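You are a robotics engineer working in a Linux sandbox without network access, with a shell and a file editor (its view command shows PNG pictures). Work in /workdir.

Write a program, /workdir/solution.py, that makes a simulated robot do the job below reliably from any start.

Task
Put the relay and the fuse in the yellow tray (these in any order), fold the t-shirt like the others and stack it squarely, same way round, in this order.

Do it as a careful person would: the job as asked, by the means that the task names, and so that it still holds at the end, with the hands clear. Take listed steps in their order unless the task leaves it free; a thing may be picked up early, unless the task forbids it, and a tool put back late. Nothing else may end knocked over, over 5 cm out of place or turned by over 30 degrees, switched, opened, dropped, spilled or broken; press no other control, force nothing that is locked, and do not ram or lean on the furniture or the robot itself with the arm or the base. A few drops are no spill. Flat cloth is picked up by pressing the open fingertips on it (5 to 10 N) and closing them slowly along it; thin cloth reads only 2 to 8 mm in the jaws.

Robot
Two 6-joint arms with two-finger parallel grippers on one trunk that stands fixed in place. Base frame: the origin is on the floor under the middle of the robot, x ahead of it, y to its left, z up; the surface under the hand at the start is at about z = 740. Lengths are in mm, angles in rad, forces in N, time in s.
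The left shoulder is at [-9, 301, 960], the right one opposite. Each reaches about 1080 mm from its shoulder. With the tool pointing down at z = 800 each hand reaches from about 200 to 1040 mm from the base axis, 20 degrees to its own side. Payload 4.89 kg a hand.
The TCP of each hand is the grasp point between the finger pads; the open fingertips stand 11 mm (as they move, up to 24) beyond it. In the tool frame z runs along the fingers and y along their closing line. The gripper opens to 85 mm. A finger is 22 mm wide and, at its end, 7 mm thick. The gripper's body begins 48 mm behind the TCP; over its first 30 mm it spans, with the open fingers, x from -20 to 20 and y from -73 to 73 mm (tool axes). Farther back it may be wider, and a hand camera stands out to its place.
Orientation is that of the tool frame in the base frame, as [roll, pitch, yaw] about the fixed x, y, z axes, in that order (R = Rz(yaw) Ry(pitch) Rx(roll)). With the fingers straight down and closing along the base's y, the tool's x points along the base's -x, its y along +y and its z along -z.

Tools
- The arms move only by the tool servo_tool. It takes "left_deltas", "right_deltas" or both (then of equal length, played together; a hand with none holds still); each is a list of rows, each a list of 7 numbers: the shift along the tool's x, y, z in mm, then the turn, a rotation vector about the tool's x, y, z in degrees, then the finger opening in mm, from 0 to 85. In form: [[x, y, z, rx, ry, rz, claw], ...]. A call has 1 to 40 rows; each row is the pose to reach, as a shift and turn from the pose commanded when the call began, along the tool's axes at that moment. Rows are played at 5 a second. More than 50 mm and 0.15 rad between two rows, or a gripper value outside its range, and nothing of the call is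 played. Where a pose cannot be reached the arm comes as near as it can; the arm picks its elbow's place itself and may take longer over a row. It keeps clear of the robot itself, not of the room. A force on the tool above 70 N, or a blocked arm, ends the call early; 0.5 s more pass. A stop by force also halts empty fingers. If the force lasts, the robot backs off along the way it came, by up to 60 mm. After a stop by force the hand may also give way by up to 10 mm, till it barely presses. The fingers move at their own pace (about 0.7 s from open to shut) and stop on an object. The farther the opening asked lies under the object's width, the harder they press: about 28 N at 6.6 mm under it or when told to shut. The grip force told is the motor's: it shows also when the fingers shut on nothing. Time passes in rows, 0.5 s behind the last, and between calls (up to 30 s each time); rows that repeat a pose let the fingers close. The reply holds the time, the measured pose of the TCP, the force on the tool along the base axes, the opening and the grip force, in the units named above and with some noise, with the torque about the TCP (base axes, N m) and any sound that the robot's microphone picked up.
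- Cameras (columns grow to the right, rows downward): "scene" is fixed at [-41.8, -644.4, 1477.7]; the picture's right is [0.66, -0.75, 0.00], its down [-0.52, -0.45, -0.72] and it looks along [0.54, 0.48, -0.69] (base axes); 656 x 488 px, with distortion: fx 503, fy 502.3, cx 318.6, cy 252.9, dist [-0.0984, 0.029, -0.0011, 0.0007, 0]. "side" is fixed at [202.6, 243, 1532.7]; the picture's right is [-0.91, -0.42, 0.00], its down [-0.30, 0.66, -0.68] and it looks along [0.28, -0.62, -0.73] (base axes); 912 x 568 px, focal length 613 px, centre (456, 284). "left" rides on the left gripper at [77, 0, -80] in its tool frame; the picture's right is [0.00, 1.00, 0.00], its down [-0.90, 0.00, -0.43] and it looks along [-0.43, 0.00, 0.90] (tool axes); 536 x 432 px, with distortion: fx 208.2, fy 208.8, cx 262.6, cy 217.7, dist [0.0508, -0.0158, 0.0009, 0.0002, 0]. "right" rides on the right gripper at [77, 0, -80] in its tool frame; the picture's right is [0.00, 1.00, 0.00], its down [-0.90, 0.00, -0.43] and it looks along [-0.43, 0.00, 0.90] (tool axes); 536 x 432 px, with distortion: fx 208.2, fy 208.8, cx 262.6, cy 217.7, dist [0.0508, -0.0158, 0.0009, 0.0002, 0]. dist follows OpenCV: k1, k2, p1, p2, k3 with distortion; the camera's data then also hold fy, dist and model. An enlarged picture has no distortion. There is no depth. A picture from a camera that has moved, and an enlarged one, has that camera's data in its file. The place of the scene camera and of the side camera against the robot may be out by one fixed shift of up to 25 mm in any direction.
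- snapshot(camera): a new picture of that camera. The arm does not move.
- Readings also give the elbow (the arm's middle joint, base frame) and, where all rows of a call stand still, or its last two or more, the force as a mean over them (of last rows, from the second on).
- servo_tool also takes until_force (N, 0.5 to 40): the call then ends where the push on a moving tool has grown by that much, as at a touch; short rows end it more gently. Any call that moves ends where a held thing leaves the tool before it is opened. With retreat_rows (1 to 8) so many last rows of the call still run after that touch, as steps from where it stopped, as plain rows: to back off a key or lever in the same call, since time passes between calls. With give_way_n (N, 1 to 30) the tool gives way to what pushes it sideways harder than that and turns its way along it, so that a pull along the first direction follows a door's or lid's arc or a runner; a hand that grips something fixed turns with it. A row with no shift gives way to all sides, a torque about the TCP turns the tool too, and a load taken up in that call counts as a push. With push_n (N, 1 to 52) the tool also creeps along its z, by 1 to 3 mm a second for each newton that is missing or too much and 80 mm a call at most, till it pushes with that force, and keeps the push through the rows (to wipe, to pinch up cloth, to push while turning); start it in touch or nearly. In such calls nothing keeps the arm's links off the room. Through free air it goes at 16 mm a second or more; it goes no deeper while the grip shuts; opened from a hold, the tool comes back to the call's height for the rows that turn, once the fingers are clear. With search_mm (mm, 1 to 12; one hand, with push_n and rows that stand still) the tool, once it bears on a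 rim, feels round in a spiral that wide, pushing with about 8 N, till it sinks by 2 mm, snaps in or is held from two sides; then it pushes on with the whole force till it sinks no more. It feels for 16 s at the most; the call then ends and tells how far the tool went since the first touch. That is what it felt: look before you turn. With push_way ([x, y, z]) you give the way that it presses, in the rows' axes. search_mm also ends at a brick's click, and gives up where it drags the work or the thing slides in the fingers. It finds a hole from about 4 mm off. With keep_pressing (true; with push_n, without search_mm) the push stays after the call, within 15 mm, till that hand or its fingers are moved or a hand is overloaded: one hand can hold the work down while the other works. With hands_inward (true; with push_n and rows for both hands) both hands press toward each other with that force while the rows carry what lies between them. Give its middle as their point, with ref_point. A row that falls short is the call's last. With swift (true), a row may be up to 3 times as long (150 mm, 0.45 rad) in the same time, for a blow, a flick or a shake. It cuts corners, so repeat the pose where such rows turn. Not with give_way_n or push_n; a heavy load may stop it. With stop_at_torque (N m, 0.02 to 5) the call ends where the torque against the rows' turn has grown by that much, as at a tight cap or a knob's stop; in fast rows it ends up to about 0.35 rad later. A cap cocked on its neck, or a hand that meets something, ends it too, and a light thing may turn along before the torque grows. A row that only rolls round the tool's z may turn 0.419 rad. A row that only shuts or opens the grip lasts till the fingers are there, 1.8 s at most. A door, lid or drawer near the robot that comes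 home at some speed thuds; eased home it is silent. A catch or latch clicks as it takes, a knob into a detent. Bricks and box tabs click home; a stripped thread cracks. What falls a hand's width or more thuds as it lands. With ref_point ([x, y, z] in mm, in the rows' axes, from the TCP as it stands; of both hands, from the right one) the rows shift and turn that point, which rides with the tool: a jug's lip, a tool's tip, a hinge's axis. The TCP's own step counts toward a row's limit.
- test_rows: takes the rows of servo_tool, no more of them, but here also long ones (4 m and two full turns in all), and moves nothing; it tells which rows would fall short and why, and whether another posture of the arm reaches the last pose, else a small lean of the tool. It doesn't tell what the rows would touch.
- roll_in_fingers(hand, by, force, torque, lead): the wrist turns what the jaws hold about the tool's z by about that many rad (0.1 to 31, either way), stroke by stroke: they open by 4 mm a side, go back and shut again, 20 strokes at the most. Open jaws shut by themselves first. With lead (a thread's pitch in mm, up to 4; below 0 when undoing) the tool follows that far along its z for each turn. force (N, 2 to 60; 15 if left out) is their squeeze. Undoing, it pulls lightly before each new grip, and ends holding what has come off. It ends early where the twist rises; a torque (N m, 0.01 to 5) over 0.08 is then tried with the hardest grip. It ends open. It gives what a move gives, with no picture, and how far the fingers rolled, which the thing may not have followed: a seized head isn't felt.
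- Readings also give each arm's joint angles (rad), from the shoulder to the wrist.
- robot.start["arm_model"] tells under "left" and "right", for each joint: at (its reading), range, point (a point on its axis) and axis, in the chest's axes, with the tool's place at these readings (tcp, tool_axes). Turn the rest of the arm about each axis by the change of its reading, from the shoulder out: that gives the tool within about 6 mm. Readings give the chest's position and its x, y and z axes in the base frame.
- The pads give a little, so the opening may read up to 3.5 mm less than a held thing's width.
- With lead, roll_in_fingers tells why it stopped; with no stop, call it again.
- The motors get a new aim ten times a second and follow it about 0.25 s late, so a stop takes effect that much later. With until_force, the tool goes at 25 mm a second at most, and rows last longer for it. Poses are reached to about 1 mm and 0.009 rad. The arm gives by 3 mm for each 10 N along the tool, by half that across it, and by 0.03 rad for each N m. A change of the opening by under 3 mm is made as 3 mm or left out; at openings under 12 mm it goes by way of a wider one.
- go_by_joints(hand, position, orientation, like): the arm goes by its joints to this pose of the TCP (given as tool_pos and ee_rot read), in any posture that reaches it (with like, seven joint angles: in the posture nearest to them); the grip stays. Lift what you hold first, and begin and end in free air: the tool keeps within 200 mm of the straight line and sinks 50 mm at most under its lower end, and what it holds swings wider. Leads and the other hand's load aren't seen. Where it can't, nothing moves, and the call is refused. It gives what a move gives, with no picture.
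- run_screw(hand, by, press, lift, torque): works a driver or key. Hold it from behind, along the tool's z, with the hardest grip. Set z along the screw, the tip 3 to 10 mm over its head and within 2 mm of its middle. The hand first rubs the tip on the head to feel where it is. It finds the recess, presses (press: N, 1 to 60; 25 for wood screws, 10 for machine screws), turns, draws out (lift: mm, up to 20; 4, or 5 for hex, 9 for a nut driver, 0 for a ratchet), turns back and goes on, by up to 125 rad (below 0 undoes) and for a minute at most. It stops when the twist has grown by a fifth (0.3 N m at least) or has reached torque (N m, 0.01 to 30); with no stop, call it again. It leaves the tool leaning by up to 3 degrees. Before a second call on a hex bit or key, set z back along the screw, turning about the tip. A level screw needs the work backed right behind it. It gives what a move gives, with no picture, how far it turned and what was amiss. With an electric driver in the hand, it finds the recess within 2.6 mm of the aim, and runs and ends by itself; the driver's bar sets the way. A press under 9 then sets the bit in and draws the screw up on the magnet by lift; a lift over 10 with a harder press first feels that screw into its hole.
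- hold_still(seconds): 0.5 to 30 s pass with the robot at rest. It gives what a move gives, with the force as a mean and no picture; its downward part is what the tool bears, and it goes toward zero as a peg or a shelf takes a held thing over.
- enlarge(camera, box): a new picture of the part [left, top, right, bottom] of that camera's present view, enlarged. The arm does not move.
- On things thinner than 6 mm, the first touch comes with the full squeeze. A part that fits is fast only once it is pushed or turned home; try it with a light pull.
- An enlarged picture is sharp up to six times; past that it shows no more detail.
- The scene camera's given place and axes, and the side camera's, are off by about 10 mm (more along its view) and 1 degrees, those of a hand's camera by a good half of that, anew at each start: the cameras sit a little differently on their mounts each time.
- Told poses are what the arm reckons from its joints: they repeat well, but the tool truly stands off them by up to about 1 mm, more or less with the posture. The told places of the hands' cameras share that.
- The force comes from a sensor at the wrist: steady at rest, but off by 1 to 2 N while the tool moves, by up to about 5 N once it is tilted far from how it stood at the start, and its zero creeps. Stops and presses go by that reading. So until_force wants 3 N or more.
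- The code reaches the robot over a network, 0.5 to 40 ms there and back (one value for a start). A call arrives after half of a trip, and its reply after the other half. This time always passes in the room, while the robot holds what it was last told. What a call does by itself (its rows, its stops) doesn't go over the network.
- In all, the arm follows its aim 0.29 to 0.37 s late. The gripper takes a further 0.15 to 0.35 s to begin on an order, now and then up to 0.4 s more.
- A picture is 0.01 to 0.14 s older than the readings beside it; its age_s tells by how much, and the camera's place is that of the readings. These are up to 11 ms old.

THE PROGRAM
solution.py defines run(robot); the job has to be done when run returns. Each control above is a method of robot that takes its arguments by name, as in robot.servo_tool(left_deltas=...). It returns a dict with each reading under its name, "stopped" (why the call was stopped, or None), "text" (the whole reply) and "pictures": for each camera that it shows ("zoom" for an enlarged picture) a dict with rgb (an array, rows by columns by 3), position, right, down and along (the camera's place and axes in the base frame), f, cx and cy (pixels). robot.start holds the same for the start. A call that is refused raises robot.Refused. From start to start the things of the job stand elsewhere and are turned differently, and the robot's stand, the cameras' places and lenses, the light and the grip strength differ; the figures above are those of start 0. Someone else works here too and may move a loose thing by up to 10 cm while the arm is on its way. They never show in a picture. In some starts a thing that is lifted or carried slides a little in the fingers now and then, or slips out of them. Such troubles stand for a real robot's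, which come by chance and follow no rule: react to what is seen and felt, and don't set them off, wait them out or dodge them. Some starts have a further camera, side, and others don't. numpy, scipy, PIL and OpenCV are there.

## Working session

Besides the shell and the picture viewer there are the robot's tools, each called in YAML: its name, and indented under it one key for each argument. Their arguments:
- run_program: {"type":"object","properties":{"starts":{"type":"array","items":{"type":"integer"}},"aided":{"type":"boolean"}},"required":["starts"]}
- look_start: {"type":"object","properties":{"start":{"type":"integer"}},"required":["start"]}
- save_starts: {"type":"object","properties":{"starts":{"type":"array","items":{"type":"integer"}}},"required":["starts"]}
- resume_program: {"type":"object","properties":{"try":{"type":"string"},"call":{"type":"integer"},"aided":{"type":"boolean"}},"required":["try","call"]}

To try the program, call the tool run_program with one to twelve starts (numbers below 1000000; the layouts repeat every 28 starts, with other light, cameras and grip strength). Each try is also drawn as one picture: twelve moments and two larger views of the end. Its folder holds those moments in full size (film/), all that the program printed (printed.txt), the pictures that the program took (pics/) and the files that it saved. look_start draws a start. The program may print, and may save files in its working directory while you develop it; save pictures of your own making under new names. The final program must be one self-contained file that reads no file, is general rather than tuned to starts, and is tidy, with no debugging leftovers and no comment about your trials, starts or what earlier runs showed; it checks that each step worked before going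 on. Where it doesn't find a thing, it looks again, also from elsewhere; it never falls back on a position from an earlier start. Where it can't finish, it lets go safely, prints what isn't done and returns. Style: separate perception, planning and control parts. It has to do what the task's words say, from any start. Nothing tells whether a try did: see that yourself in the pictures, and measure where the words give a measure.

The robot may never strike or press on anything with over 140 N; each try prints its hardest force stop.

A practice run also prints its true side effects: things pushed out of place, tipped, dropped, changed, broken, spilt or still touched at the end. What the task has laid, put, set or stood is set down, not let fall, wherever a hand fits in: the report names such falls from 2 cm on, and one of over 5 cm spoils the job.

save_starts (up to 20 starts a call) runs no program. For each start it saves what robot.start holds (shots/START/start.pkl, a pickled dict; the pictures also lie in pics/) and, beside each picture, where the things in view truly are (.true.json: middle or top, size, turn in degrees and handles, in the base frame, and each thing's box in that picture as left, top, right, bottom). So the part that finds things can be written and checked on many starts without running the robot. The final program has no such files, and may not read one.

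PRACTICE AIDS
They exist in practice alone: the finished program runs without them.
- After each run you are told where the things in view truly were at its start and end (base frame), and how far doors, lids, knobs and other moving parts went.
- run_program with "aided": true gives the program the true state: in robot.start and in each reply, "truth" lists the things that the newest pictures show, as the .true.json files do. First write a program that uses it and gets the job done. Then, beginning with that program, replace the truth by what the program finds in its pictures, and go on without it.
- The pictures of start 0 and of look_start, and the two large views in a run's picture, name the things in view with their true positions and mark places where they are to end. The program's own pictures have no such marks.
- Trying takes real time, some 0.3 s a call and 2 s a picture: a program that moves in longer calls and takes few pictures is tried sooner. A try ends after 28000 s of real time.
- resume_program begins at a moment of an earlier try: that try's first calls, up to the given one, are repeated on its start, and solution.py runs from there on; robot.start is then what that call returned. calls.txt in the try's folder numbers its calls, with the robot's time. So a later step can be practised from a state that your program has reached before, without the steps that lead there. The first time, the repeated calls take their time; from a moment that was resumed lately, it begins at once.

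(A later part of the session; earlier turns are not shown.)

```bash
cd /workdir; cat src/g_shirt.py
```

```text
class Handling:
    """The moves that cloth takes: pinching, hanging, laying, carrying and letting go."""

    def __init__(self, bench):
        self.bench, self.hands, self.arms = bench, bench.hands, bench.arms
        self.lane = Lane(self.arms, bench.near - 15, self.hands.wall, bench.tray, bench.pile)

    def holds(self, hand):
        return self.hands.pose[hand][GAP] < 5 and self.hands.gap(hand) > 1.0

    def to(self, hand, xy, z, yaw=None, lean=(0.0, 0.0)):
        now = self.hands.pose[hand]
        return pose(xy, z, now[YAW] if yaw is None else yaw, now[GAP], lean)

    def press(self, spots, thickness):
        """Sets open fingertips on cloth of about that thickness, with some 7 N."""
        hands, rise = self.hands, max(0.0, thickness - 4)
        self.bench.travel({h: [shifted(p, rise + 105), shifted(p, rise + 32)] for h, p in spots.items()}, 880)
        zero = {h: hands.force(h)[2] for h in spots}
        hands.run({h: [shifted(p, rise + dz) for dz in (15, 3, 0)] for h, p in spots.items()})
        for _ in range(8):
            load = {h: hands.force(h)[2] - zero[h] for h in spots}
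            steps = {h: -5.0 if f < 1.5 else 0.3 * (f - 8) for h, f in load.items()
                     if f > 18 or (f < 3.2 and hands.pose[h][2] > spots[h][2] - 3.5)}
            if not steps:
                return
            hands.run({h: [shifted(hands.pose[h], max(dz, spots[h][2] - 4 - hands.pose[h][2]))] for h, dz in steps.items()})

    def shut(self, towards, slowly=False):
        """Closes fingers along the cloth; the finger on the given side of each hand stays where it is."""
        rows = {}
        for hand, toward in towards.items():
            p = self.hands.pose[hand]
            axis = way(p[YAW] + 90)
            drift = axis * np.sign(axis @ toward + 1e-6) * p[GAP] / 2 * (not slowly)
            rows[hand] = [shifted(p, fingertip(p[GAP] * (1 - k)) - fingertip(p[GAP]), p[GAP] * (1 - k), p[:2] + k * drift)
                          for k in np.linspace(0, 1, 5 if slowly else 7)[1:]]
            rows[hand] += [shifted(rows[hand][-1], 0.2 * k) for k in (1, 2, 3)]
        self.hands.run(rows)

    def pinch(self, spots, towards, thickness=4.0):
        """Pinches cloth up from the table; a hand that comes up empty tries once more, farther in."""
        if any(p is None for p in spots.values()):
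            raise Trouble('the cloth is out of reach')
        self.press(spots, thickness)
        self.shut(towards, V.get('slow', False))
        empty = [h for h in spots if not self.holds(h)]
        if empty:
            self.hands.move({h: [shifted(self.hands.pose[h], 35), shifted(spots[h], 40)] for h in empty}, speed=200)
            self.press({h: shifted(spots[h], xy=spots[h][:2] + 10 * unit(towards[h])) for h in empty}, thickness)
            self.shut({h: towards[h] for h in empty}, slowly=True)
        if not all(self.holds(h) for h in spots):
            raise Trouble('the fingers caught no cloth')

    def pinch_one(self, xy, closing, toward, gap=45.0, thickness=4.0, goal=None, among=HANDS):
        """Pinches a spot with the hand that is better at it and at the goal. Returns that hand."""
        def effort(hand):
            poses = [self.lane.pinch(hand, spot, closing, gap) for spot in (xy, xy if goal is None else goal)]
            if any(p is None for p in poses):
                return np.inf
            return sum(norm(p[LEAN]) + abs(norm(p[:2] - self.arms[hand].base[:2]) - 620) / 30 for p in poses)

        hand = min(among, key=effort)
        self.pinch({hand: self.lane.pinch(hand, xy, closing, gap)}, {hand: toward}, thickness)
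        return hand

    def pinch_pair(self, points, closing, inward, gap=42.0, thickness=4.0):
        """Pinches two spots at once; the cloth between them stays as it lies."""
        points = dict(zip(HANDS, sorted(points, key=lambda xy: -xy[1])))
        self.pinch({h: self.lane.pinch(h, xy, closing, gap) for h, xy in points.items()},
                   {h: unit(points[OTHER[h]] - xy) + inward for h, xy in points.items()}, thickness)

    def let_go(self, which, gap=40.0, back=(0.0, 0.0)):
        rows = {h: self.hands.pose[h] for h in which}
        self.hands.run({h: [shifted(p, 0.2 * k, gap) for k in (1, 2, 3)] + list(self.arms[h].leaned(np.array(
            [shifted(p, dz, gap, p[:2] + vec(*back) * min(1, dz / 40)) for dz in (15, 45, 85)]))) for h, p in rows.items()})

    def lay_end(self, hand, low):
        """Hangs the shirt from a hand and draws its lowest end out on the mat, toward the other hand."""
        other, (tip, end) = OTHER[hand], self.lane.trail(hand)
        now, course = self.hands.pose, unit(end - tip)
        watch = camera_pose(self.arms[other], vec(max(420, tip[0] - 50), tip[1] - SIDE[hand] * 350), 1230, 75.0 * SIDE[hand], 20)
        legs = {hand: [self.to(hand, now[hand][:2], max(1000, now[hand][2])), self.to(hand, tip, HANG)],
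                other: [shifted(now[other], max(0, 950 - now[other][2]), 85), watch]}
        together = self.hands.room(legs) > 10
        self.hands.move(*[legs] if together else [{other: legs[other]}, {hand: legs[hand]}], speed=600)
        note('hung', 'side')
        self.hands.move(({hand: [self.to(hand, tip + 40 * course, low + 290), self.to(hand, end, low, lean=-25 * course)]}, 350))
        return course

    def take_end(self, hand, course):
        """Pinches the end that trails on the mat from the other hand."""
        hands, holder = self.hands, OTHER[hand]
        for _ in range(3):
            if not self.holds(holder):
                raise Trouble('the shirt slipped from the fingers')
            plumb = hands.pose[holder][:2]
            sheet = Sheet([hands.look(hand)], self.bench.mat, self.bench.pile)
            out = sheet.points - plumb
            spot, inward = sheet.tip(np.where(out @ course < 0, norm(out, axis=1), 0))
            note('end', 'scene', sheet=sheet, marks=[spot])
            grasp = self.lane.pinch(hand, spot, angle_of(inward) + 90, 50)
            if norm(spot - plumb) > 170 and grasp is not None and hands.room({hand: [shifted(grasp, 100), grasp]}) > -5:
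                return self.pinch({hand: grasp}, {hand: inward})
            hands.move({holder: [shifted(hands.pose[holder], -65, xy=plumb + 70 * course)]}, speed=250)
        raise Trouble('no end of the shirt lies free')

    def hand_over(self, giver):
        """Lifts the shirt with both hands; then one lets go."""
        now = self.hands.pose
        middle = (now['left'][:2] + now['right'][:2]) / 2
        self.hands.move({h: [self.to(h, middle + (0, SIDE[h] * 150), 1300)] for h in HANDS}, speed=500)
        self.hands.run({giver: [shifted(now[giver], 2.5 * k, 85) for k in range(1, 5)]})

    def drape(self, ys, start, end, length, speed=380.0):
        """Lays what hangs from both hands down toward the robot and lets go; what is too long goes into a pleat."""
        course, slack = [(start - 18, length - 12)], length - (start - end)
        if slack > 50:
            course += [(end + 45, slack + 45), (end + 45 + slack / 2, slack / 2 + 50), (end + 30, 48)]
        else:
            course += [((start + end) / 2, 0.5 * length + 12), (end + 55, 60)]
        self.hands.move({h: [self.to(h, (x, y), TABLE + 24 + z) for x, z in course[:-1]]
                         + [self.to(h, (x, y), self.lane.floor(vec(end, y)) + 24 + z) for x, z in (course[-1], (end, 11))]
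                         for h, y in ys.items()}, speed=speed)
        note('draped', 'scene')
        self.let_go(HANDS, back=(-15, 0))

    def spread(self):
        """Stretches the shirt between the hands and lays it down."""
        hands, lane = self.hands, self.lane
        y = lane.middle(335, 335 + 25)
        ends = {h: y + SIDE[h] * 335 for h in HANDS}
        start = min(lane.near + 600, lane.reach({h: y + SIDE[h] * 270 for h in HANDS}, 1255, 75)[1])
        shoulders = lane.reach({h: y + SIDE[h] * 150 for h in HANDS}, 765, 26)[1]
        end = max(lane.reach(ends, 780, 28)[0], min(lane.near + 70, start - 490, shoulders - 420))
        hands.move({h: [self.to(h, (start, y + SIDE[h] * 270), 1255)] for h in HANDS}, speed=500)
        hands.play({h: np.linspace(hands.pose[h], shifted(hands.pose[h], xy=(start, ends[h])), 14)[1:] for h in HANDS}, until_force=5)
        if not all(self.holds(h) for h in HANDS):
            raise Trouble('the shirt slipped from the fingers')
        note('stretched', 'side')
        self.drape({h: hands.pose[h][1] for h in HANDS}, start, end, 440)

    def carry(self, xy, goal, closing, toward, thickness):
        """Turns a spot of the cloth over to a goal, in an arc."""
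        hand, course = self.pinch_one(xy, closing, toward, 36, thickness, goal), unit(goal - xy)
        start = self.hands.pose[hand]
        span = max(25, (xy + goal - 2 * start[:2]) @ course)
        self.hands.move({hand: arc(start, start[:2] + span * course, max(25, 0.35 * span), TABLE + 40)}, speed=240)
        note('carried', 'scene')
        self.let_go([hand], 32)

    def set_down(self):
        """Lays whatever the hands hold on the mat and opens them."""
        hands, lane = self.hands, self.lane
        holders = sorted((h for h in HANDS if self.holds(h)), key=lambda h: -hands.pose[h][2])
        keeper = holders[0] if holders and hands.pose[holders[0]][2] > TABLE + 110 else None
        free = [h for h in HANDS if h != keeper and hands.pose[h][GAP] < 30]
        if free:
            with suppress(Trouble):
                hands.grip(free, 50)
        if keeper:
            spot = vec(lane.near + 230, lane.middle(230, 250))
            with suppress(Trouble):
                self.bench.travel({keeper: [self.to(keeper, spot, max(1100, hands.pose[keeper][2]))]})
            with suppress(Trouble):
                hands.move({keeper: [self.to(keeper, spot + (0, SIDE[keeper] * 60), TABLE + 70)]}, speed=350)
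            with suppress(Trouble):
                hands.grip([keeper], 50)


class Shirt(Handling):
    """Unfolds the shirt, folds it like those on the pile and stacks it."""

    def look(self, x=None, y=None, distance=620.0, level=TABLE + 5):
        lane = self.lane
        x, y = lane.near + 360 if x is None else x, (lane.left + lane.right) / 2 if y is None else y
        self.bench.travel({h: [lookout(self.arms[h], vec(x, y + SIDE[h] * 170), distance)] for h in HANDS}, 880)
        self.views = [self.hands.look(h) for h in HANDS]
        return Sheet(self.views, self.bench.mat, self.bench.pile, level)

    def take_anywhere(self, sheet):
        """Takes a heap by its top, or else a spread shirt by a tip. Returns the hand that holds it."""
        hands = self.hands
        if sheet.area < 95000:
            top = Sheet(self.views, self.bench.mat, self.bench.pile, TABLE + 70).points.mean(0)
            hand = self.bench.hand_for(top)
            for z in (TABLE + 100, TABLE + 62):
                p = pose(top, z, self.arms[hand].heading(top), 60)
                self.bench.travel({hand: [shifted(p, 110)]}, 880, [({hand: [p]}, 200)])
                hands.grip([hand], 0)
                if self.holds(hand):
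                    return hand
        return self.take_tip(sheet, norm(sheet.points - sheet.points.mean(0), axis=1))

    def take_tip(self, sheet, measure, among=HANDS):
        """Pinches the tip in reach at which a measure is greatest. Returns the hand that holds it."""
        distance = np.min([abs(norm(sheet.points - self.arms[h].base[:2], axis=1) - 640) for h in among], 0)
        usable = (distance < 380) & (self.bench.pile.outside(sheet.points) > 75) & (self.bench.tray.outside(sheet.points) > 25)
        spot, inward = sheet.tip(np.where(usable, measure, -np.inf))
        note('tip', sheet=sheet, marks=[spot])
        return self.pinch_one(spot, angle_of(inward) + 90, inward, 50, among=among)

    def shake_out(self, holder, passes):
        """Takes the lowest point of the hanging shirt so many times, then spreads it between the last two."""
        for left in range(passes, 0, -1):
            course = self.lay_end(holder, 1180 if left == 1 else 1100)
            self.take_end(OTHER[holder], course)
            if left > 1:
                self.hand_over(holder)
                holder = OTHER[holder]
        self.spread()

    def face_up(self, frame):
        hand = min(HANDS, key=lambda h: norm(self.hands.pose[h][:2] - frame.centre))
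        box = Patch(frame.point(70, 0), frame.angle, 240, 300).corners()
        view = self.hands.look_closely(hand, self.views[HANDS.index(hand)], box, TABLE + 5)
        return judge_face(view, frame)

    def unfold(self):
        """Spreads the shirt till its shoulders lie free, its right one on the left. Returns the collar's frame."""
        sheet, misses = self.look(), 0
        self.shake_out(self.take_anywhere(sheet), 2)
        for _ in range(5):
            sheet = self.look()
            fit, frame = find_collar(sheet)[0]
            note('collar %.2f %s' % (fit, frame), sheet=sheet, frame=frame)
            if fit < 0.55 or abs(way(frame.angle)[0]) < 0.5:
                misses += 1
                self.shake_out(self.take_tip(sheet, sheet.points[:, 0]), 1 + (misses > 1))
            elif self.face_up(frame) == (way(frame.angle)[0] < 0):
                return sheet, frame
            else:
                self.shake_out(self.take_tip(sheet, sheet.points[:, 1], ['right']), 1)
        raise Trouble('the shirt does not come open')

    def turn_over(self, sheet, frame):
        """Hangs the shirt by its shoulders and lays it on its face, collar toward the robot. Returns its axis."""
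        hands, lane = self.hands, self.lane
        half, inset, across_edge = V.get('shoulder', (150, 22, False))
        spots = [sheet.edge(frame.point(-40, b), way(frame.angle)) + inset * way(frame.angle) for b in (half, -half)]
        note('shoulders', sheet=sheet, marks=spots)
        self.pinch_pair(spots, frame.angle + 90 * (not across_edge), way(frame.angle))
        held = {h: hands.pose[h].copy() for h in HANDS}
        line = held['left'][:2] - held['right'][:2]
        length = LENGTH - np.mean([frame.local(p[:2])[0] for p in held.values()])
        y = lane.middle(262, 262)
        ys = {h: y + SIDE[h] * (norm(line) / 2 - 2) for h in HANDS}
        high = TABLE + length + 65
        start = min(lane.reach(ys, high, 92)[1], lane.near + 650)
        end = max(lane.reach(ys, 775, 34)[0], start - length - 12, lane.near + 45)
        turn = wrap(90 - angle_of(line))
        middle = (held['left'][:2] + held['right'][:2]) / 2
        legs = {}
        for h, p in held.items():
            legs[h] = [self.to(h, p[:2] + 25 * way(frame.angle), TABLE + 230)] + [
                self.to(h, middle + k * (vec(start, y) - middle) + (ys[h] - y) * way(90 - turn * (1 - k)),
                        TABLE + 230 + k * (high - TABLE - 230), p[YAW] + k * turn) for k in (0.35, 0.7, 1)]
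        hands.move(legs, speed=450)
        hands.wait(0.7)
        if not all(self.holds(h) for h in HANDS):
            raise Trouble('the shirt slipped from the fingers')
        note('by the shoulders %.0f %.0f %.0f' % (start, end, length), 'side', 'scene')
        self.drape(ys, start, end, length)
        return Patch(vec(end, y), 0.0, length, 0.0)

    def fold_sides(self, axis):
        """Folds in whatever lies outside the packet's width. Returns the sheet and its axis."""
        sheet = self.look(axis.centre[0] + 310, axis.centre[1], 650)
        corners = hem_corners(sheet, axis)
        width = norm(corners[0] - corners[1])
        note('hem %.0f' % width, 'scene', sheet=sheet, marks=corners, frame=axis)
        if width > 2 * HALF_WIDTH - 40:
            axis = axis._replace(angle=angle_of(corners.mean(0) - axis.centre))
        for corner in corners:
            a, b = axis.local(corner)
            if abs(b) > FOLD + 25:
                self.fold_in(axis, a - 22, b, 4)
        for _ in range(V.get('carries', 4)):
            sheet = self.look(axis.centre[0] + 310, axis.centre[1], 650)
            a, b = bulge(sheet, axis)
            note('bulge %.0f %.0f' % (a, b), sheet=sheet, marks=[axis.point(a, b)], frame=axis)
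            if abs(b) < FOLD + 20:
                break
            self.fold_in(axis, a, b, 8)
        else:
            sheet = self.look(axis.centre[0] + 310, axis.centre[1], 650)
        return sheet, axis

    def fold_in(self, axis, a, b, thickness):
        """Turns the cloth's edge at a spot over the side fold."""
        across_edge = V.get('side', False) and abs(b) > FOLD + 70
        hold = b - np.sign(b) * (25 if across_edge else 14)
        goal = np.sign(b) * min(2 * FOLD - abs(hold), FOLD - 20)
        toward = axis.point(-1, -np.sign(b)) - axis.centre
        self.carry(axis.point(a, hold), axis.point(a, goal), axis.angle + 90 * across_edge, toward, thickness)

    def fold_across(self, sheet, axis):
        """Lays the collar end over the hem, so that the front shows. Returns the packet."""
        hands, lane, ahead = self.hands, self.lane, way(axis.angle)
        half, inset, across_edge = V.get('collar', (122, 15, False))
        hem = np.median([axis.local(sheet.edge(axis.point(LENGTH + 60, b), -ahead, 600))[0] for b in (-90, 0, 90)])
        local = axis.local(sheet.points)
        edge = local[:, 0].min()
        sides = np.percentile(local[local[:, 0] < edge + 75, 1], (99.5, 0.5))
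        half = np.clip((sides[0] - sides[1]) / 2 - 21, 104, half)
        spots = [sheet.edge(axis.point(-100, sides.mean() + b), ahead) + inset * ahead for b in (half, -half)]
        note('collar end %.0f %.0f' % (edge, hem), sheet=sheet, marks=spots, frame=axis)
        self.pinch_pair(spots, axis.angle + 90 * (not across_edge), ahead, 36, 8)
        held = {h: axis.local(hands.pose[h][:2]) for h in HANDS}
        grip = np.mean([p[0] for p in held.values()])
        length, top = axis.length - grip, PACKET[0] - 28
        under = length - top - 15
        ys = {h: axis.point(LENGTH - 50, held[h][1])[1] for h in HANDS}
        far = min(lane.reach(ys, 800, 40)[1], lane.near + 640) - axis.centre[0]
        fold = min(self.bench.pile.centre[0] - PACKET[0] / 2 + 220 - axis.centre[0], far - top, hem - under - 25)
        heights = np.arange(40.0, length - 20, 4)
        height = heights[np.argmin([abs(grip + 20 + trailing(length, h) - fold - under) for h in heights])]
        course = [(grip + 8, 60), (grip + 20, height), (fold, top + 12), (fold + 0.5 * top, 0.58 * top + 12), (fold + top - 35, 62), (fold + top, 28)]
        note('cross %s' % np.round(course).tolist())
        legs = [{h: [self.to(h, axis.point(a, held[h][1]), TABLE + 24 + z) for a, z in part] for h in HANDS} for part in (course[:2], course[2:])]
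        hands.move((legs[0], 220))
        note('lifted', 'scene', 'side')
        hands.move((legs[1], 260))
        if not all(self.holds(h) for h in HANDS):
            raise Trouble('the shirt slipped from the fingers')
        note('folded', 'scene')
        self.let_go(HANDS, 34, 15 * ahead)
        centre = axis.point(fold + PACKET[0] / 2, 0)
        sheet = self.look(centre[0], centre[1], 480, TABLE + 14)
        packet = fit_packet(sheet, Patch(centre, axis.angle, *PACKET))
        note('packet %s planned %s' % (packet, centre), 'scene', sheet=sheet, box=packet)
        return packet

    def stack(self, packet):
        """Drags the packet by its edge onto the pile."""
        hands, bench, arm = self.hands, self.bench, self.arms['right']
        above = camera_pose(arm, bench.pile.centre - (40, 0), PILE_TOP + 400, 0, -8)
        bench.travel({'right': [above], 'left': [bench.parked('left')]})
        pile = find_pile([hands.look('right')], bench.mat) or bench.pile
        lift, ahead = V.get('tow', (100, -100))
        spot = packet.point(ahead, -packet.width / 2 + 16)
        self.pinch_one(spot, packet.angle + 90, way(packet.angle + 90), 50, 22, among=['right'])
        start = hands.pose['right']
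        bend, path = tow(packet, start[:2], pile)
        gone = np.cumsum(norm(np.diff(np.vstack([start[:2], path]), axis=0), axis=1))
        heights = np.interp(gone, [0, 70, gone[-1] - 230, gone[-1] - 50, gone[-1]],
                            [start[2], TABLE + 24 + lift, TABLE + 24 + lift, PILE_TOP + 52, PILE_TOP + 42])
        turn = wrap(pile.angle - packet.angle)
        note('tow %.0f %s %s' % (bend, pile, hands.gap('right')))
        legs = [self.to('right', xy, z, start[YAW] + turn * g / gone[-1]) for xy, z, g in zip(path, heights, gone)]
        hands.move({'right': legs[:6]}, speed=180)
        note('half way', 'scene', 'side')
        hands.move({'right': legs[6:]}, speed=180)
        note('there', 'scene', 'side')
        self.let_go(['right'], 50)
        bench.travel({'right': [above]})
        view = hands.look('right')
        hands.look_closely('right', view, pile._replace(length=480, width=400).corners(), PILE_TOP)
        note('stacked', 'scene', 'side', sheet=Sheet([view], bench.mat, None, PILE_TOP + 10), box=pile, views=[view], level=PILE_TOP + 10)

    def fold_and_stack(self):
        for _ in range(3):
            try:
                return self.stack(self.fold_across(*self.fold_sides(self.turn_over(*self.unfold()))))
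            except Trouble as trouble:
                print('Starting the shirt over: %s.' % trouble)
                note('TROUBLE %s' % trouble, 'scene', trace=True)
                self.set_down()
        raise Trouble('the shirt is not folded and stacked')
```

```bash
cd /workdir; cat src/z0.py src/z_lanes.py src/z1.py src/z2.py; ls sim dev; wc -l sim/*.py; cat sim/layouts.json | head -c 3000
```

```text
KEYS = {0: [560, -25, 1050, 502, -565, 1117], 1: [383, -62, 1113, 480, -558, 1068], 2: [638, 226, 1049, 556, -229, 1064], 3: [506, 244, 1079, 567, -197, 1069], 4: [546, 124, 1056, 604, -276, 1097], 5: [546, 517, 1119, 551, -104, 1058], 6: [530, 181, 1099, 519, -213, 1116], 7: [591, 174, 1121, 672, -291, 1043], 8: [514, 581, 1062, 474, 24, 1105], 9: [597, 214, 1060, 630, -242, 1038], 10: [472, -50, 1111, 432, -557, 1077], 11: [469, -73, 1048, 499, -524, 1020], 12: [648, 323, 1036, 638, -259, 1074], 13: [565, 285, 1021, 539, -152, 1068], 14: [680, 237, 1048, 616, -215, 1035], 15: [635, 132, 1042, 614, -402, 1076], 16: [715, 296, 1018, 625, -314, 1036], 17: [601, 253, 1121, 664, -253, 1064], 18: [626, 283, 1099, 539, -269, 1059], 19: [633, 495, 1062, 548, -119, 1101], 20: [600, 312, 1086, 535, -168, 1107], 21: [510, 232, 1084, 537, -294, 1030], 22: [635, 249, 1089, 545, -132, 1115], 23: [506, 242, 1020, 621, -192, 1054], 24: [652, 241, 1045, 538, -156, 1125], 25: [590, 118, 1108, 652, -378, 1045], 26: [604, 406, 1083, 554, -86, 1082], 27: [573, 194, 1035, 629, -308, 1029]}
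LANES = {6: {}, 22: dict(shoulder=(192, 22, False)), 18: dict(slow=True), 24: dict(shoulder=(192, 22, False), side=True),
         16: dict(shoulder=(135, 22, False)), 2: dict(shoulder=(192, 22, False))}


import time, json, traceback
LOG = open('log.txt', 'a')
def log(*a): print(*a, file=LOG, flush=True)
np.set_printoptions(precision=1, suppress=True, linewidth=200)
V = {}; D = dict(t0=time.time(), k=0, T=None, cap=3500)
class Abort(BaseException): pass
class Spy:
    def __init__(s, r): s.r = r; s.start = r.start; s.Refused = r.Refused; s.n = 0; s.take(r.start)
    def take(s, o):
        for t in o.get('truth') or []:
            if t['name'] == 'orange t-shirt' and 'own_corners' in t: D['T'] = t
    def __getattr__(s, k):
        def f(**a):
            if time.time() - D['t0'] > D['cap']: raise Abort()
            o = getattr(s.r, k)(**a); s.n += 1; s.take(o)
            if o.get('stopped'): log('   stop', s.n, o['stopped'][:150])
            if 'out of reach' in o.get('text', ''): log('   short', s.n, o['text'][:400])
            return o
        return f
def overlay(sheet, views, level, lines, marks):
    ims = [sample(v.rgb, *v.project(sheet.xy, level)) for v in views]; im = ims[0]
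    if len(views) > 1:
        k0, k1 = (v.kinds(sheet.xy, level) for v in views)
        use = ((sheet.xy[..., 1] < (views[0].position[1] + views[1].position[1]) / 2) & (k1 != 0)) | (k0 == 0); im[use] = ims[1][use]
    sc = 2; im = cv2.resize(np.clip(im * .88, 0, 255).astype('u1')[::-1, ::-1, ::-1].copy(), None, fx=sc, fy=sc); H, W = sheet.mask.shape
    px = lambda p: np.round((np.c_[W - 1 - (p[:, 1] - sheet.low[1]) / sheet.step, H - 1 - (p[:, 0] - sheet.low[0]) / sheet.step] + .5) * sc - .5).astype('i4')
    for pts, col in lines: cv2.polylines(im, [px(np.array(pts))], False, col, 1, cv2.LINE_AA)
    for m in marks: cv2.circle(im, tuple(int(x) for x in px(np.array([m]))[0]), 4, (0, 255, 0), 1, cv2.LINE_AA)
    if D['T']:
        for i, c in enumerate(D['T']['own_corners'] + [D['T']['neck']]): cv2.putText(im, '0123n'[i], tuple(int(x) for x in px(np.array([c[:2]]))[0] + (-4, 4)), 0, .4, (0, 0, 0), 1)
    return im
def note(text, *cams, sheet=None, marks=(), frame=None, box=None, views=None, level=TABLE + 5, trace=False):
    hands = D['hands']; o = hands.reading
    for c in cams:
        if c in hands.robot.start['pictures'] and not D.get('standin'): hands.robot.snapshot(camera=c)
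    log(f"[#{hands.robot.n} t={o['clock']:.1f} real={time.time() - D['t0']:.0f}] {text} |".replace('np.float64', '').replace('array', ''), *[f"{h[0].upper()} {' '.join('%.0f' % x for x in hands.pose[h][:6])} F{','.join('%.0f' % x for x in o[h + '_contact_force'])} g{o[h + '_finger_gap']}" for h in HANDS if hands.pose[h][GAP] < 80])
    if D['T'] and (cams or sheet): log('      ~', *[','.join('%.0f' % x for x in c) for c in D['T']['own_corners'] + [D['T']['neck']]], 'top', round(D['T']['top_z']))
    if trace: log(traceback.format_exc()[-900:])
    if sheet is not None:
        lines = [(sheet.outline(sheet.mask), (90, 40, 0))]
        if frame is not None and frame.length == 0: lines.append(([frame.point(*p) for p in np.vstack([SLEEVE, neckline(22), SLEEVE[::-1] * (1, -1)])], (255, 255, 255)))
        elif frame is not None: lines += [([frame.point(0, b), frame.point(660, b)], (255, 255, 255)) for b in (143, -143)]
        if box is not None: lines.append((np.vstack([box.corners()] * 2), (255, 255, 255)))
        im = overlay(sheet, views or sheet.views, level, lines, marks); cv2.putText(im, f'#{hands.robot.n} {text[:40]}', (4, 14), 0, .5, (0, 0, 0), 1); cv2.imwrite(f"n{D['k']:02d}.jpg", im); D['k'] += 1
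_init = Sheet.__init__
def _init2(s, views, *a): s.views = views; _init(s, views, *a)
Sheet.__init__ = _init2
def judge_face(view, frame):
    strength = neckline_strength(view, frame); up = strength > .03
    if D['T']:
        c = np.array(D['T']['own_corners'])[:, :2]; r, l = (c[2], c[3]) if D.get('standin') else (c[3], c[2])
        up = (r - l) @ across(-way(frame.angle)) > 0
        if D.get('standin'): up = (c[3] - c[2]) @ across(-way(frame.angle)) < 0
    log('   face', up, round(float(strength), 4), np.r_[frame.centre, frame.angle].tolist()); return up
_shut, _press, _move = Handling.shut, Handling.press, Hands.move
def shut2(s, *a, **k): note('down'); _shut(s, *a, **k); note('shut')
def move2(s, *legs, **k):
    try: _move(s, *legs, **k)
    except Trouble as t:
        if 'no room' in str(t):
            start = dict(s.pose)
            for leg in legs:
                g = leg[0] if isinstance(leg, tuple) else leg; d = densify(s.arms, {h: [start[h]] + list(g.get(h, [])) for h in HANDS}, 30.); start.update({h: p[-1] for h, p in d.items()})
                sh = {h: s.arms[h].shape(d[h]) for h in HANDS}; ld = link_distance(sh['left'][1], sh['right'][1])
                log('WHY', [(h, sh[h][0].min().round(), d[h][sh[h][0].argmin()].round().tolist(), 'low', ((sh[h][1][:, 2:7, :, 2].min(2) - Arm.RADII[2:7]).min() - TABLE).round(), 'wall', wall_room(sh[h][1], s.wall).min().round()) for h in HANDS], ld.min().round(), [d[h][ld.argmin()].round().tolist() for h in HANDS])
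        raise
Handling.shut, Hands.move = shut2, move2
def setup(robot):
    D['standin'] = 'WORLD' in globals(); robot = Spy(robot); hands = D['hands'] = Hands(robot); b = Bench(hands)
    key = min(KEYS, key=lambda k: norm(vec(*KEYS[k]) - (robot.start['left_tool_pos'] + robot.start['right_tool_pos']))); V.update(LANES.get(key, {})); log('layout', key, V)
    return hands, b
def guarded(f):
    try: f()
    except Abort: log('ABORT')
    except Exception: log(traceback.format_exc())
def run(robot):
    hands, b = setup(robot)
    def job():
        views = b.explore(); log('mat', b.mat, '\ntray', b.tray, '\npile', b.pile)
        try: Parts(b).stow_all(views)
        except Trouble as t: log('PARTS', t)
        note('parts done'); Shirt(b).fold_and_stack(); note('done')
    guarded(job)
def flat(robot):
    hands, b = setup(robot)
    def job():
        b.explore(); [t['p'].__setitem__(slice(0, 2), WORLD.tray[:2]) for t in WORLD.things.values()]; s = Shirt(b); y = s.lane.middle(300, 300)
        WORLD.c.flat((s.lane.near - 130, y), 0, True); WORLD.c.set(WORLD.c.x + [0, 0, 46]); hands.wait(1); sheet = s.look(); fit, frame = find_collar(sheet)[0]; note('collar %.2f' % fit, sheet=sheet, frame=frame); judge_face(s.views[0], frame)
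        s.stack(s.fold_across(*s.fold_sides(s.turn_over(sheet, frame))))
    guarded(job)

def prepare(robot):
    st = robot.start; log('keys', [k for k in st if 'left' not in k and 'right' not in k], time.time())
    if 'arm_model' not in st: st['arm_model'] = {h: {'point': [[60, 420 * SIDE[h], 0]]} for h in HANDS}
    for h in HANDS:
        if h not in st.get('pictures', {}): st.setdefault('pictures', {})[h] = robot.snapshot(camera=h)['pictures'][h]
def run(robot):
    prepare(robot); hands, b = setup(robot)
    def truth(tag):
        o = robot.snapshot(camera='right'); log(tag, [(t['centre'], t['yaw']) for t in o['truth'] if 'folded' in t['name']], round(time.time() - D['t0']))
    def job():
        b.explore(); arm = b.arms['right']; first = b.pile
        def see():
            b.travel({'right': [camera_pose(arm, b.pile.centre - (40, 0), PILE_TOP + 400, 0, -8)]})
            b.pile = find_pile([hands.look('right')], b.mat) or b.pile; log(b.pile); truth('   ')
        see()
        for shift in (-110, 230, -120):
            s = np.sign(shift); n = s * way(b.pile.angle + 90); spot = b.pile.centre - n * (143 + 11 + 30)
            p = pose(spot, TABLE + 16, nearest_yaw(arm, spot, b.pile.angle), 85)
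            b.travel({'right': [shifted(p, 90)]}, 880, [({'right': [p]}, 200)])
            hands.move({'right': [shifted(p, xy=spot + n * (30 + abs(shift)))]}, speed=130); note('pushed', 'scene'); log(hands.force('right'))
            hands.move({'right': [shifted(p, xy=spot + n * (15 + abs(shift))), shifted(p, 90, xy=spot + n * (15 + abs(shift)))]}, speed=200)
            see()
    guarded(job); log('end', time.time())
dev:
col.py
e1.py
e2.py
e3.py
e4.py
fing.py
lg.sh
lib.py
lib0.py
lib1.py
mock0.py
mont.py
ortho.py
ov.py
t_collar.py
t_parts.py
t_see.py

sim:
cloth.py
heap0.npy
heap1.npy
heap2.npy
heap3.npy
heap4.npy
jit.py
lab.py
layouts.json
mkheap.py
mkheap2.py
mklay.py
run.py
t0.py
t1.py
tf.py
tr.py
tx.py
ty.py
tz.py
world.py
  200 sim/cloth.py
  221 sim/jit.py
   52 sim/lab.py
   11 sim/mkheap.py
    9 sim/mkheap2.py
   12 sim/mklay.py
   27 sim/run.py
   25 sim/t0.py
   16 sim/t1.py
   28 sim/tf.py
   22 sim/tr.py
   32 sim/tx.py
   23 sim/ty.py
   29 sim/tz.py
  262 sim/world.py
  969 total
{"0": {"near": 240, "y0": -45, "tray": [538.7072143554688, -43.494468688964844, -89.87828560173512], "relay": [383.0, -77.0, -53.0], "fuse": [370.0, -205.0, -26.0], "heap": [533.0, -529.0], "pile": [531.2889230023183, -853.4671485107602, 1.3454731114852345]}, "1": {"near": 240, "y0": -45, "tray": [540.22265625, -43.66497039794922, -90.28153991699219], "relay": [390.0, -70.0, 150.0], "fuse": [502.0, -245.0, -29.0], "heap": [562.0, -547.0], "pile": [491.4803006786578, -885.1118473528772, -5.527522200380174]}, "2": {"near": 490, "y0": 205, "tray": [786.5814819335938, 202.50616455078125, -90.07048034667969], "relay": [602.0, 146.0, 168.0], "fuse": [657.0, -46.0, -28.0], "heap": [885.0, -199.0], "pile": [709.4254145143511, -664.5082017043137, -3.2103716004698746]}, "3": {"near": 590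, "y0": 255, "tray": [887.7169189453125, 255.21078491210938, -90.14929962158203], "relay": [652.0, 81.0, -57.0], "fuse": [642.0, 184.0, -98.0], "heap": [956.0, -98.0], "pile": [814.538520287811, -667.2848868620547, -2.9931130461428705]}, "4": {"near": 290, "y0": 205, "tray": [476.2568359375, 185.36749267578125, -84.43311309814453], "relay": [396.0, 43.0, -90.0], "fuse": [353.0, -103.0, 104.0], "heap": [611.0, -171.0], "pile": [568.9795846167574, -699.8339591093251, 0.9667410237853471]}, "5": {"near": 240, "y0": 355, "tray": [412.05548095703125, 225.4550018310547, -134.4709358215332], "relay": [418.0, 399.0, 98.0], "fuse": [263.0, 252.0, 157.0], "heap": [618.0, -68.0], "pile": [485.4728878358319, -540.7852598947002, 8.59990494363052]}, "6": {"near": 190, "y0": 205, "tray": [492.40478515625, 204.45614624023438, -90.81840515136719], "relay": [239.0, 64.0, -3.0], "fuse": [478.0, 36.0, -135.0], "heap": [570.0, -234.0], "pile": [380.03197890647994, -680.0015072734632, 0.052066834956621046]}, "7": {"near": 390, "y0": 205, "tray": [690.17822265625, 201.1438751220703, -90.45011901855469], "relay": [476.0, 233.0, -109.0], "fuse": [518.0, -92.0, -135.0], "heap": [754.0, -235.0], "pile": [668.4096001275971, -633.4677725006715, -1.753423843812845]}, "8": {"near": 390, "y0": 505, "tray": [548.9627075195312, 427.10784912109375, -91.76292419433594], "relay": [580.0, 264.0, -17.0], "fuse": [433.0, 370.0, 85.0], "heap": [746.0, 93.0], "pile": [623.0865615706396, -371.5062033498043, -5.644823136211816]}, "9": {"near": 540, "y0": 255, "tray": [743.7514038085938, 166.1455078125, -173.84414863586426], "relay": [662.0, -80.0, 82.0], "fuse": [596.0, 100.0, 51.0], "heap": [826.0, -227.0], "pile": [821.3716676713468, -646.4120777559721, 4.3661843157734594]}, "10": {"near": 390, "y0": -195, "tray":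 [688.0362548828125, -195.9235382080078, -89.56848803162575], "relay": [434.0, -175.0, -73.0], "fuse": [575.0, -114.0, 175.0], "heap": [752.0, -612.0], "pile": [635.8899242060002, -1019.2190435360092, -8.30777311765176]}, "11": {"near": 490, "y0": -195, "tray": [785.282958984375, -196.45880126953125, -90.10734558105469], "relay": [727.0, -333.0, -29.0], "fuse": [557.0, -388.0, 175.0], "heap": [860.0, -689.0
```

```bash
cd /workdir; cat sim/tz.py; cat sim/lab.py; cat sim/run.py
```

```text
from lab import *
import sys
Y=-130; PC=V(560,-480); T=781
def setpile(s): s.pile=[*PC,90]; C.box(1,(*PC,729),(372,286,100),90,12,.7)
def cdrape(s,b=195,a=68,F=400):
    s.pile=[450,-800,0]; C.box(1,(450,-800,729),(372,286,100),0,12,.7)
    s.c.flat((210,Y),0,False); s.rest(.2); s.grab('l',V(870-a,Y+b),14); s.grab('r',V(870-a,Y-b),14)
    go=lambda sp,W: s.go(sp,l=[(x,Y+b,742+z) for x,z in W],r=[(x,Y-b,742+z) for x,z in W])
    L=660-a; R=362-a
    go(450,[(800,350),(F+300,L+30)]); s.rest(.6); s.shot('',1)
    go(300,[(F+285,L-15),(F+20,R+25),(F-10,R+10)]); go(260,[(F+.5*R,.6*R),(F+R-35,55),(F+R,22)]); s.drop(); s.rest(.4); s.shot()
    x=s.c.x; print('length',np.ptp(x[:,0]).round(), 'hem',s.mat(0,0).round()); return x[:,0].min()
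def path(s,ys,W,sp=240): s.go(sp,**{n:[(x,y,z) for x,z in W] for n,y in ys.items()})
def side(s,F,d,jap):
    pts=[V(F+d,Y+138),V(F+18,Y+138)]; s.grab('l',pts[0],14); s.grab('r',pts[1],14); c0=(pts[0]+pts[1])/2; half=(d-18)/2; setp=V(PC[0]+(-60 if jap else 330),PC[1]-181+(d+18)/2); H=T+540
    def w(sg): return [(*(c0+V(sg*half,-80)),900,0),(*(c0+V(sg*half,-180)),1200,0)]+[(*(c0+V(0,-180)+k*(setp-c0-V(0,-180))+sg*half*(Rz(k*90)@V(1,0,0))[:2]),H,k*90) for k in (.25,.5,.75,1)]
    s.go(300,l=w(1),r=w(-1)); setpile(s); s.rest(1.); s.shot('hung',1); ys={n:h['p'][1] for n,h in s.held.items()}; x0=PC[0]-138
    if jap:
        path(s,ys,[(PC[0]-55,T+495),(PC[0]+150,T+300)]); s.shot('',1); path(s,ys,[(x0+150,T+215),(x0+90,T+130),(x0+25,T+55),(x0+6,T+24)])
    else: path(s,ys,[(PC[0]+320,T+470),(x0+200,T+250),(x0+100,T+130),(x0+25,T+55),(x0+6,T+24)])
    s.drop(); s.rest(.4); s.shot()
    if not jap:
        xb=PC[0]+138
        for n,y in ys.items(): s.grab(n,V(xb,y),14)
        path(s,ys,[(xb-dx,T+z) for dx,z in [(15,70),(70,175),(160,250)]]); s.rest(.6); s.shot('up',1)
        path(s,ys,[(xb-dx,T+z) for dx,z in [(195,225),(110,140),(25,55),(4,24)]]); s.drop()
def A(s): side(s,cdrape(s),275,False)
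def J(s): side(s,cdrape(s),275,True)
if __name__=='__main__': main([globals()[n] for n in sys.argv[1].split(',')],[dict(Lg=L,h=20.) for L in eval(sys.argv[2])],'/tmp/a.jpg')
"""cloth-level experiments with ideal pinches"""
import os; os.environ['OPENBLAS_NUM_THREADS']='1'
import numpy as np, cv2, world, cloth as C, multiprocessing as mp
from world import V, Rz, norm, Z
cv2.setNumThreads(1)
class Lab(world.World):
    def __init__(s, **k):
        super().__init__(6, None, heap=-1, **k); s.pile=[450,-680,0]; C.box(1,(450,-680,729),(372,286,100),0,12,k.get('mu',.6)*1.2); s.held={}; s.fr=[]
        for h in s.h.values(): h.p=V(300,np.sign(h.p[1])*700,1300)
        for t in s.things.values(): t['p'][:2]=s.tray[:2]
    def meshes(s,skip=None):
        h,s.h=s.h,{}; M=super().meshes(); s.h=h; return M
    def grab(s,n,xy,r=17,top=None):
        x=s.c.x; d=norm(x[:,:2]-xy,axis=1); i=np.where(d<max(r,d.min()+6))[0]
        c=V(*xy,x[i,2].min()); s.held[n]=dict(i=i,off=x[i]-c,p=c,yaw=0)
    def drop(s,*ns):
        for n in ns or list(s.held): del s.held[n]
    def step(s,goal={}):
        k=0
        for n,h in s.held.items():
            p,yaw=goal.get(n,(h['p'],h['yaw'])); a=h['off']@Rz(h['yaw']).T+h['p']; b=h['off']@Rz(yaw).T+p
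            for j,i in enumerate(h['i']): C.AI[k]=(i,(i+1)%s.c.n,(i+2)%s.c.n); C.AB[k,:3]=1,0,0; C.AP[k,:3]=a[j]-C.ORIGIN; C.AV[k,:3]=(b[j]-a[j])/.02; k+=1
            h['p'],h['yaw']=p,yaw
        C.N[C.NA]=k; C.N[C.NS]=0; C.step20ms()
    def rest(s,t=.6):
        for _ in range(int(t/.02)): s.step()
    def go(s,speed=200,**ways):
        W={n:np.array([[*s.held[n]['p'],s.held[n]['yaw']]]+[[*w,s.held[n]['yaw']][:4] for w in ws],float) for n,ws in ways.items()}
        L=np.r_[0,np.cumsum(np.max([norm(np.diff(w[:,:3],axis=0),axis=1) for w in W.values()],0)+1e-3)]; m=int((L[-1]/speed+.4)/.02); t=(np.arange(m)+.5)*.02; pace=np.minimum(1,np.minimum(t,t[::-1])/.4)
        for u in np.cumsum(pace)/pace.sum()*L[-1]:
            g={n:np.array([np.interp(u,L,c) for c in w.T]) for n,w in W.items()}; s.step({n:(v[:3],v[3]) for n,v in g.items()})
    def shot(s,tag='',side=False):
        c=s.c.x.mean(0); c[2]=760
        im=s.view(c+V(-330,-420,330),c+V(0,0,20),380,300,260) if side else s.view(c+V(-1,0,900),c,430,300,260,V(1,0,0))
        cv2.putText(im,tag,(3,12),0,.4,(0,0,0),1); s.fr.append(im)
    def packet(s,cen,yaw,up=True,half=140,chest=366):
        u,v=s.c.uv.T; z=-s.c.lay*1.4
        def fold(a,z,at,r):
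            t=(a-at+r)/r; rr=r-z; th=np.clip(t,0,np.pi)
            return np.where(t<0,a,at-r+rr*np.sin(th)-np.maximum(t-np.pi,0)*r),np.where(t<0,z,r-rr*np.cos(th))
        u1,z1=fold(u,z,half,4); u2,z2=fold(-u,z,half,7); u=np.where(u>0,u1,-u2); z=np.where(s.c.uv[:,0]>0,z1,z2)
        L=s.c.pat['length']; v,z=fold(L-v,z,chest,20); v=chest/2-v
        p=np.c_[v,u,z] if not up else np.c_[v,-u,43-z]
        s.c.set(p@Rz(yaw).T+V(*cen,745)); s.rest(1.2)
    def mat(s,u,v): return s.c.x[s.c.near((u,v))]
    def corner(s,dx,dy,yaw=0):
        x=s.c.x; return x[np.argmax(x[:,:2]@(Rz(yaw)@V(dx,dy,0))[:2]),:2]
def _one(a):
    f,k=a; s=Lab(**k); f(s); s.rest(); v=s.verdict(); s.shot(f.__name__); s.shot(str(v['edges']),True); return s.fr,f"{f.__name__} {k} {[(a,v[a]) for a in ('edges','top','fill','front','neck')]}"
def main(fs,ks,out='/workdir/view/a.jpg'):
    with mp.Pool(2,maxtasksperchild=1) as p: R=p.map(_one,[(f,k) for f in fs for k in ks],1)
    n=max(len(r[0]) for r in R); cv2.imwrite(out,np.vstack([np.hstack(r[0]+[r[0][0]*0]*(n-len(r[0]))) for r in R])[...,::-1]); [print(r[1]) for r in R]
"""run.py prog.py starts [k=v ...]"""
import sys, os, runpy, shutil, traceback, time, io, contextlib, multiprocessing as mp
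os.environ['OPENBLAS_NUM_THREADS'] = os.environ['OMP_NUM_THREADS'] = '1'
sys.path.insert(0, '/workdir/sim')
import numpy as np, cv2; cv2.setNumThreads(1)
import world
def one(a):
    prog, st, kw = a; kw = dict(kw); out = f"/tmp/{kw.pop('tag', 's')}/{st}"; shutil.rmtree(out, True); os.makedirs(out + '/pics'); os.chdir(out); t = time.time()
    world.World.film_dt = kw.pop('film', 1.5); init = kw.pop('init', None); kw.setdefault('Lg', 32)
    w = world.World(st, out, **kw); buf = io.StringIO(); err = ''
    with contextlib.redirect_stdout(buf):
        try:
            g = runpy.run_path(prog, {'WORLD': w}); g[init or 'run'](w)
        except Exception: err = traceback.format_exc()[-700:]
    open('printed.txt', 'w').write(buf.getvalue() + err); w.frames.append(w.film()); fr = w.frames
    for p in range(0, len(fr), 30):
        f = fr[p:p + 30]; f += [f[0] * 0] * (-len(f) % 6); cv2.imwrite(f'film{p // 30}.jpg', np.vstack([np.hstack(f[i:i + 6]) for i in range(0, len(f), 6)])[..., ::-1])
    c = np.array([*w.c.x.mean(0)[:2], 760]); cv2.imwrite('end.png', w.view(c + [-150, 0, 330], c, 190, 400, 400, np.array([1., 0, 0]))[..., ::-1]); np.save('x.npy', w.c.x)
    return f"{st}: {w.verdict()} real {time.time() - t:.0f} {w.notes[:6]} {err}"
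if __name__ == '__main__':
    starts = [x for a in sys.argv[2].split(',') for x in (range(int(a.split('-')[0]), int(a.split('-')[1]) + 1) if '-' in a else [int(a)])]
    def val(v):
        try: return eval(v, {'__builtins__': {}})
        except Exception: return v
    kw = {a.split('=')[0]: val(a.split('=')[1]) for a in sys.argv[3:]}; prog = f'/tmp/prog{os.getpid()}.py'; shutil.copy(sys.argv[1], prog)
    with mp.Pool(2, maxtasksperchild=1) as p:
        for r in p.imap(one, [(prog, s, kw) for s in starts]): print(r.replace("'", ''), flush=True)
```

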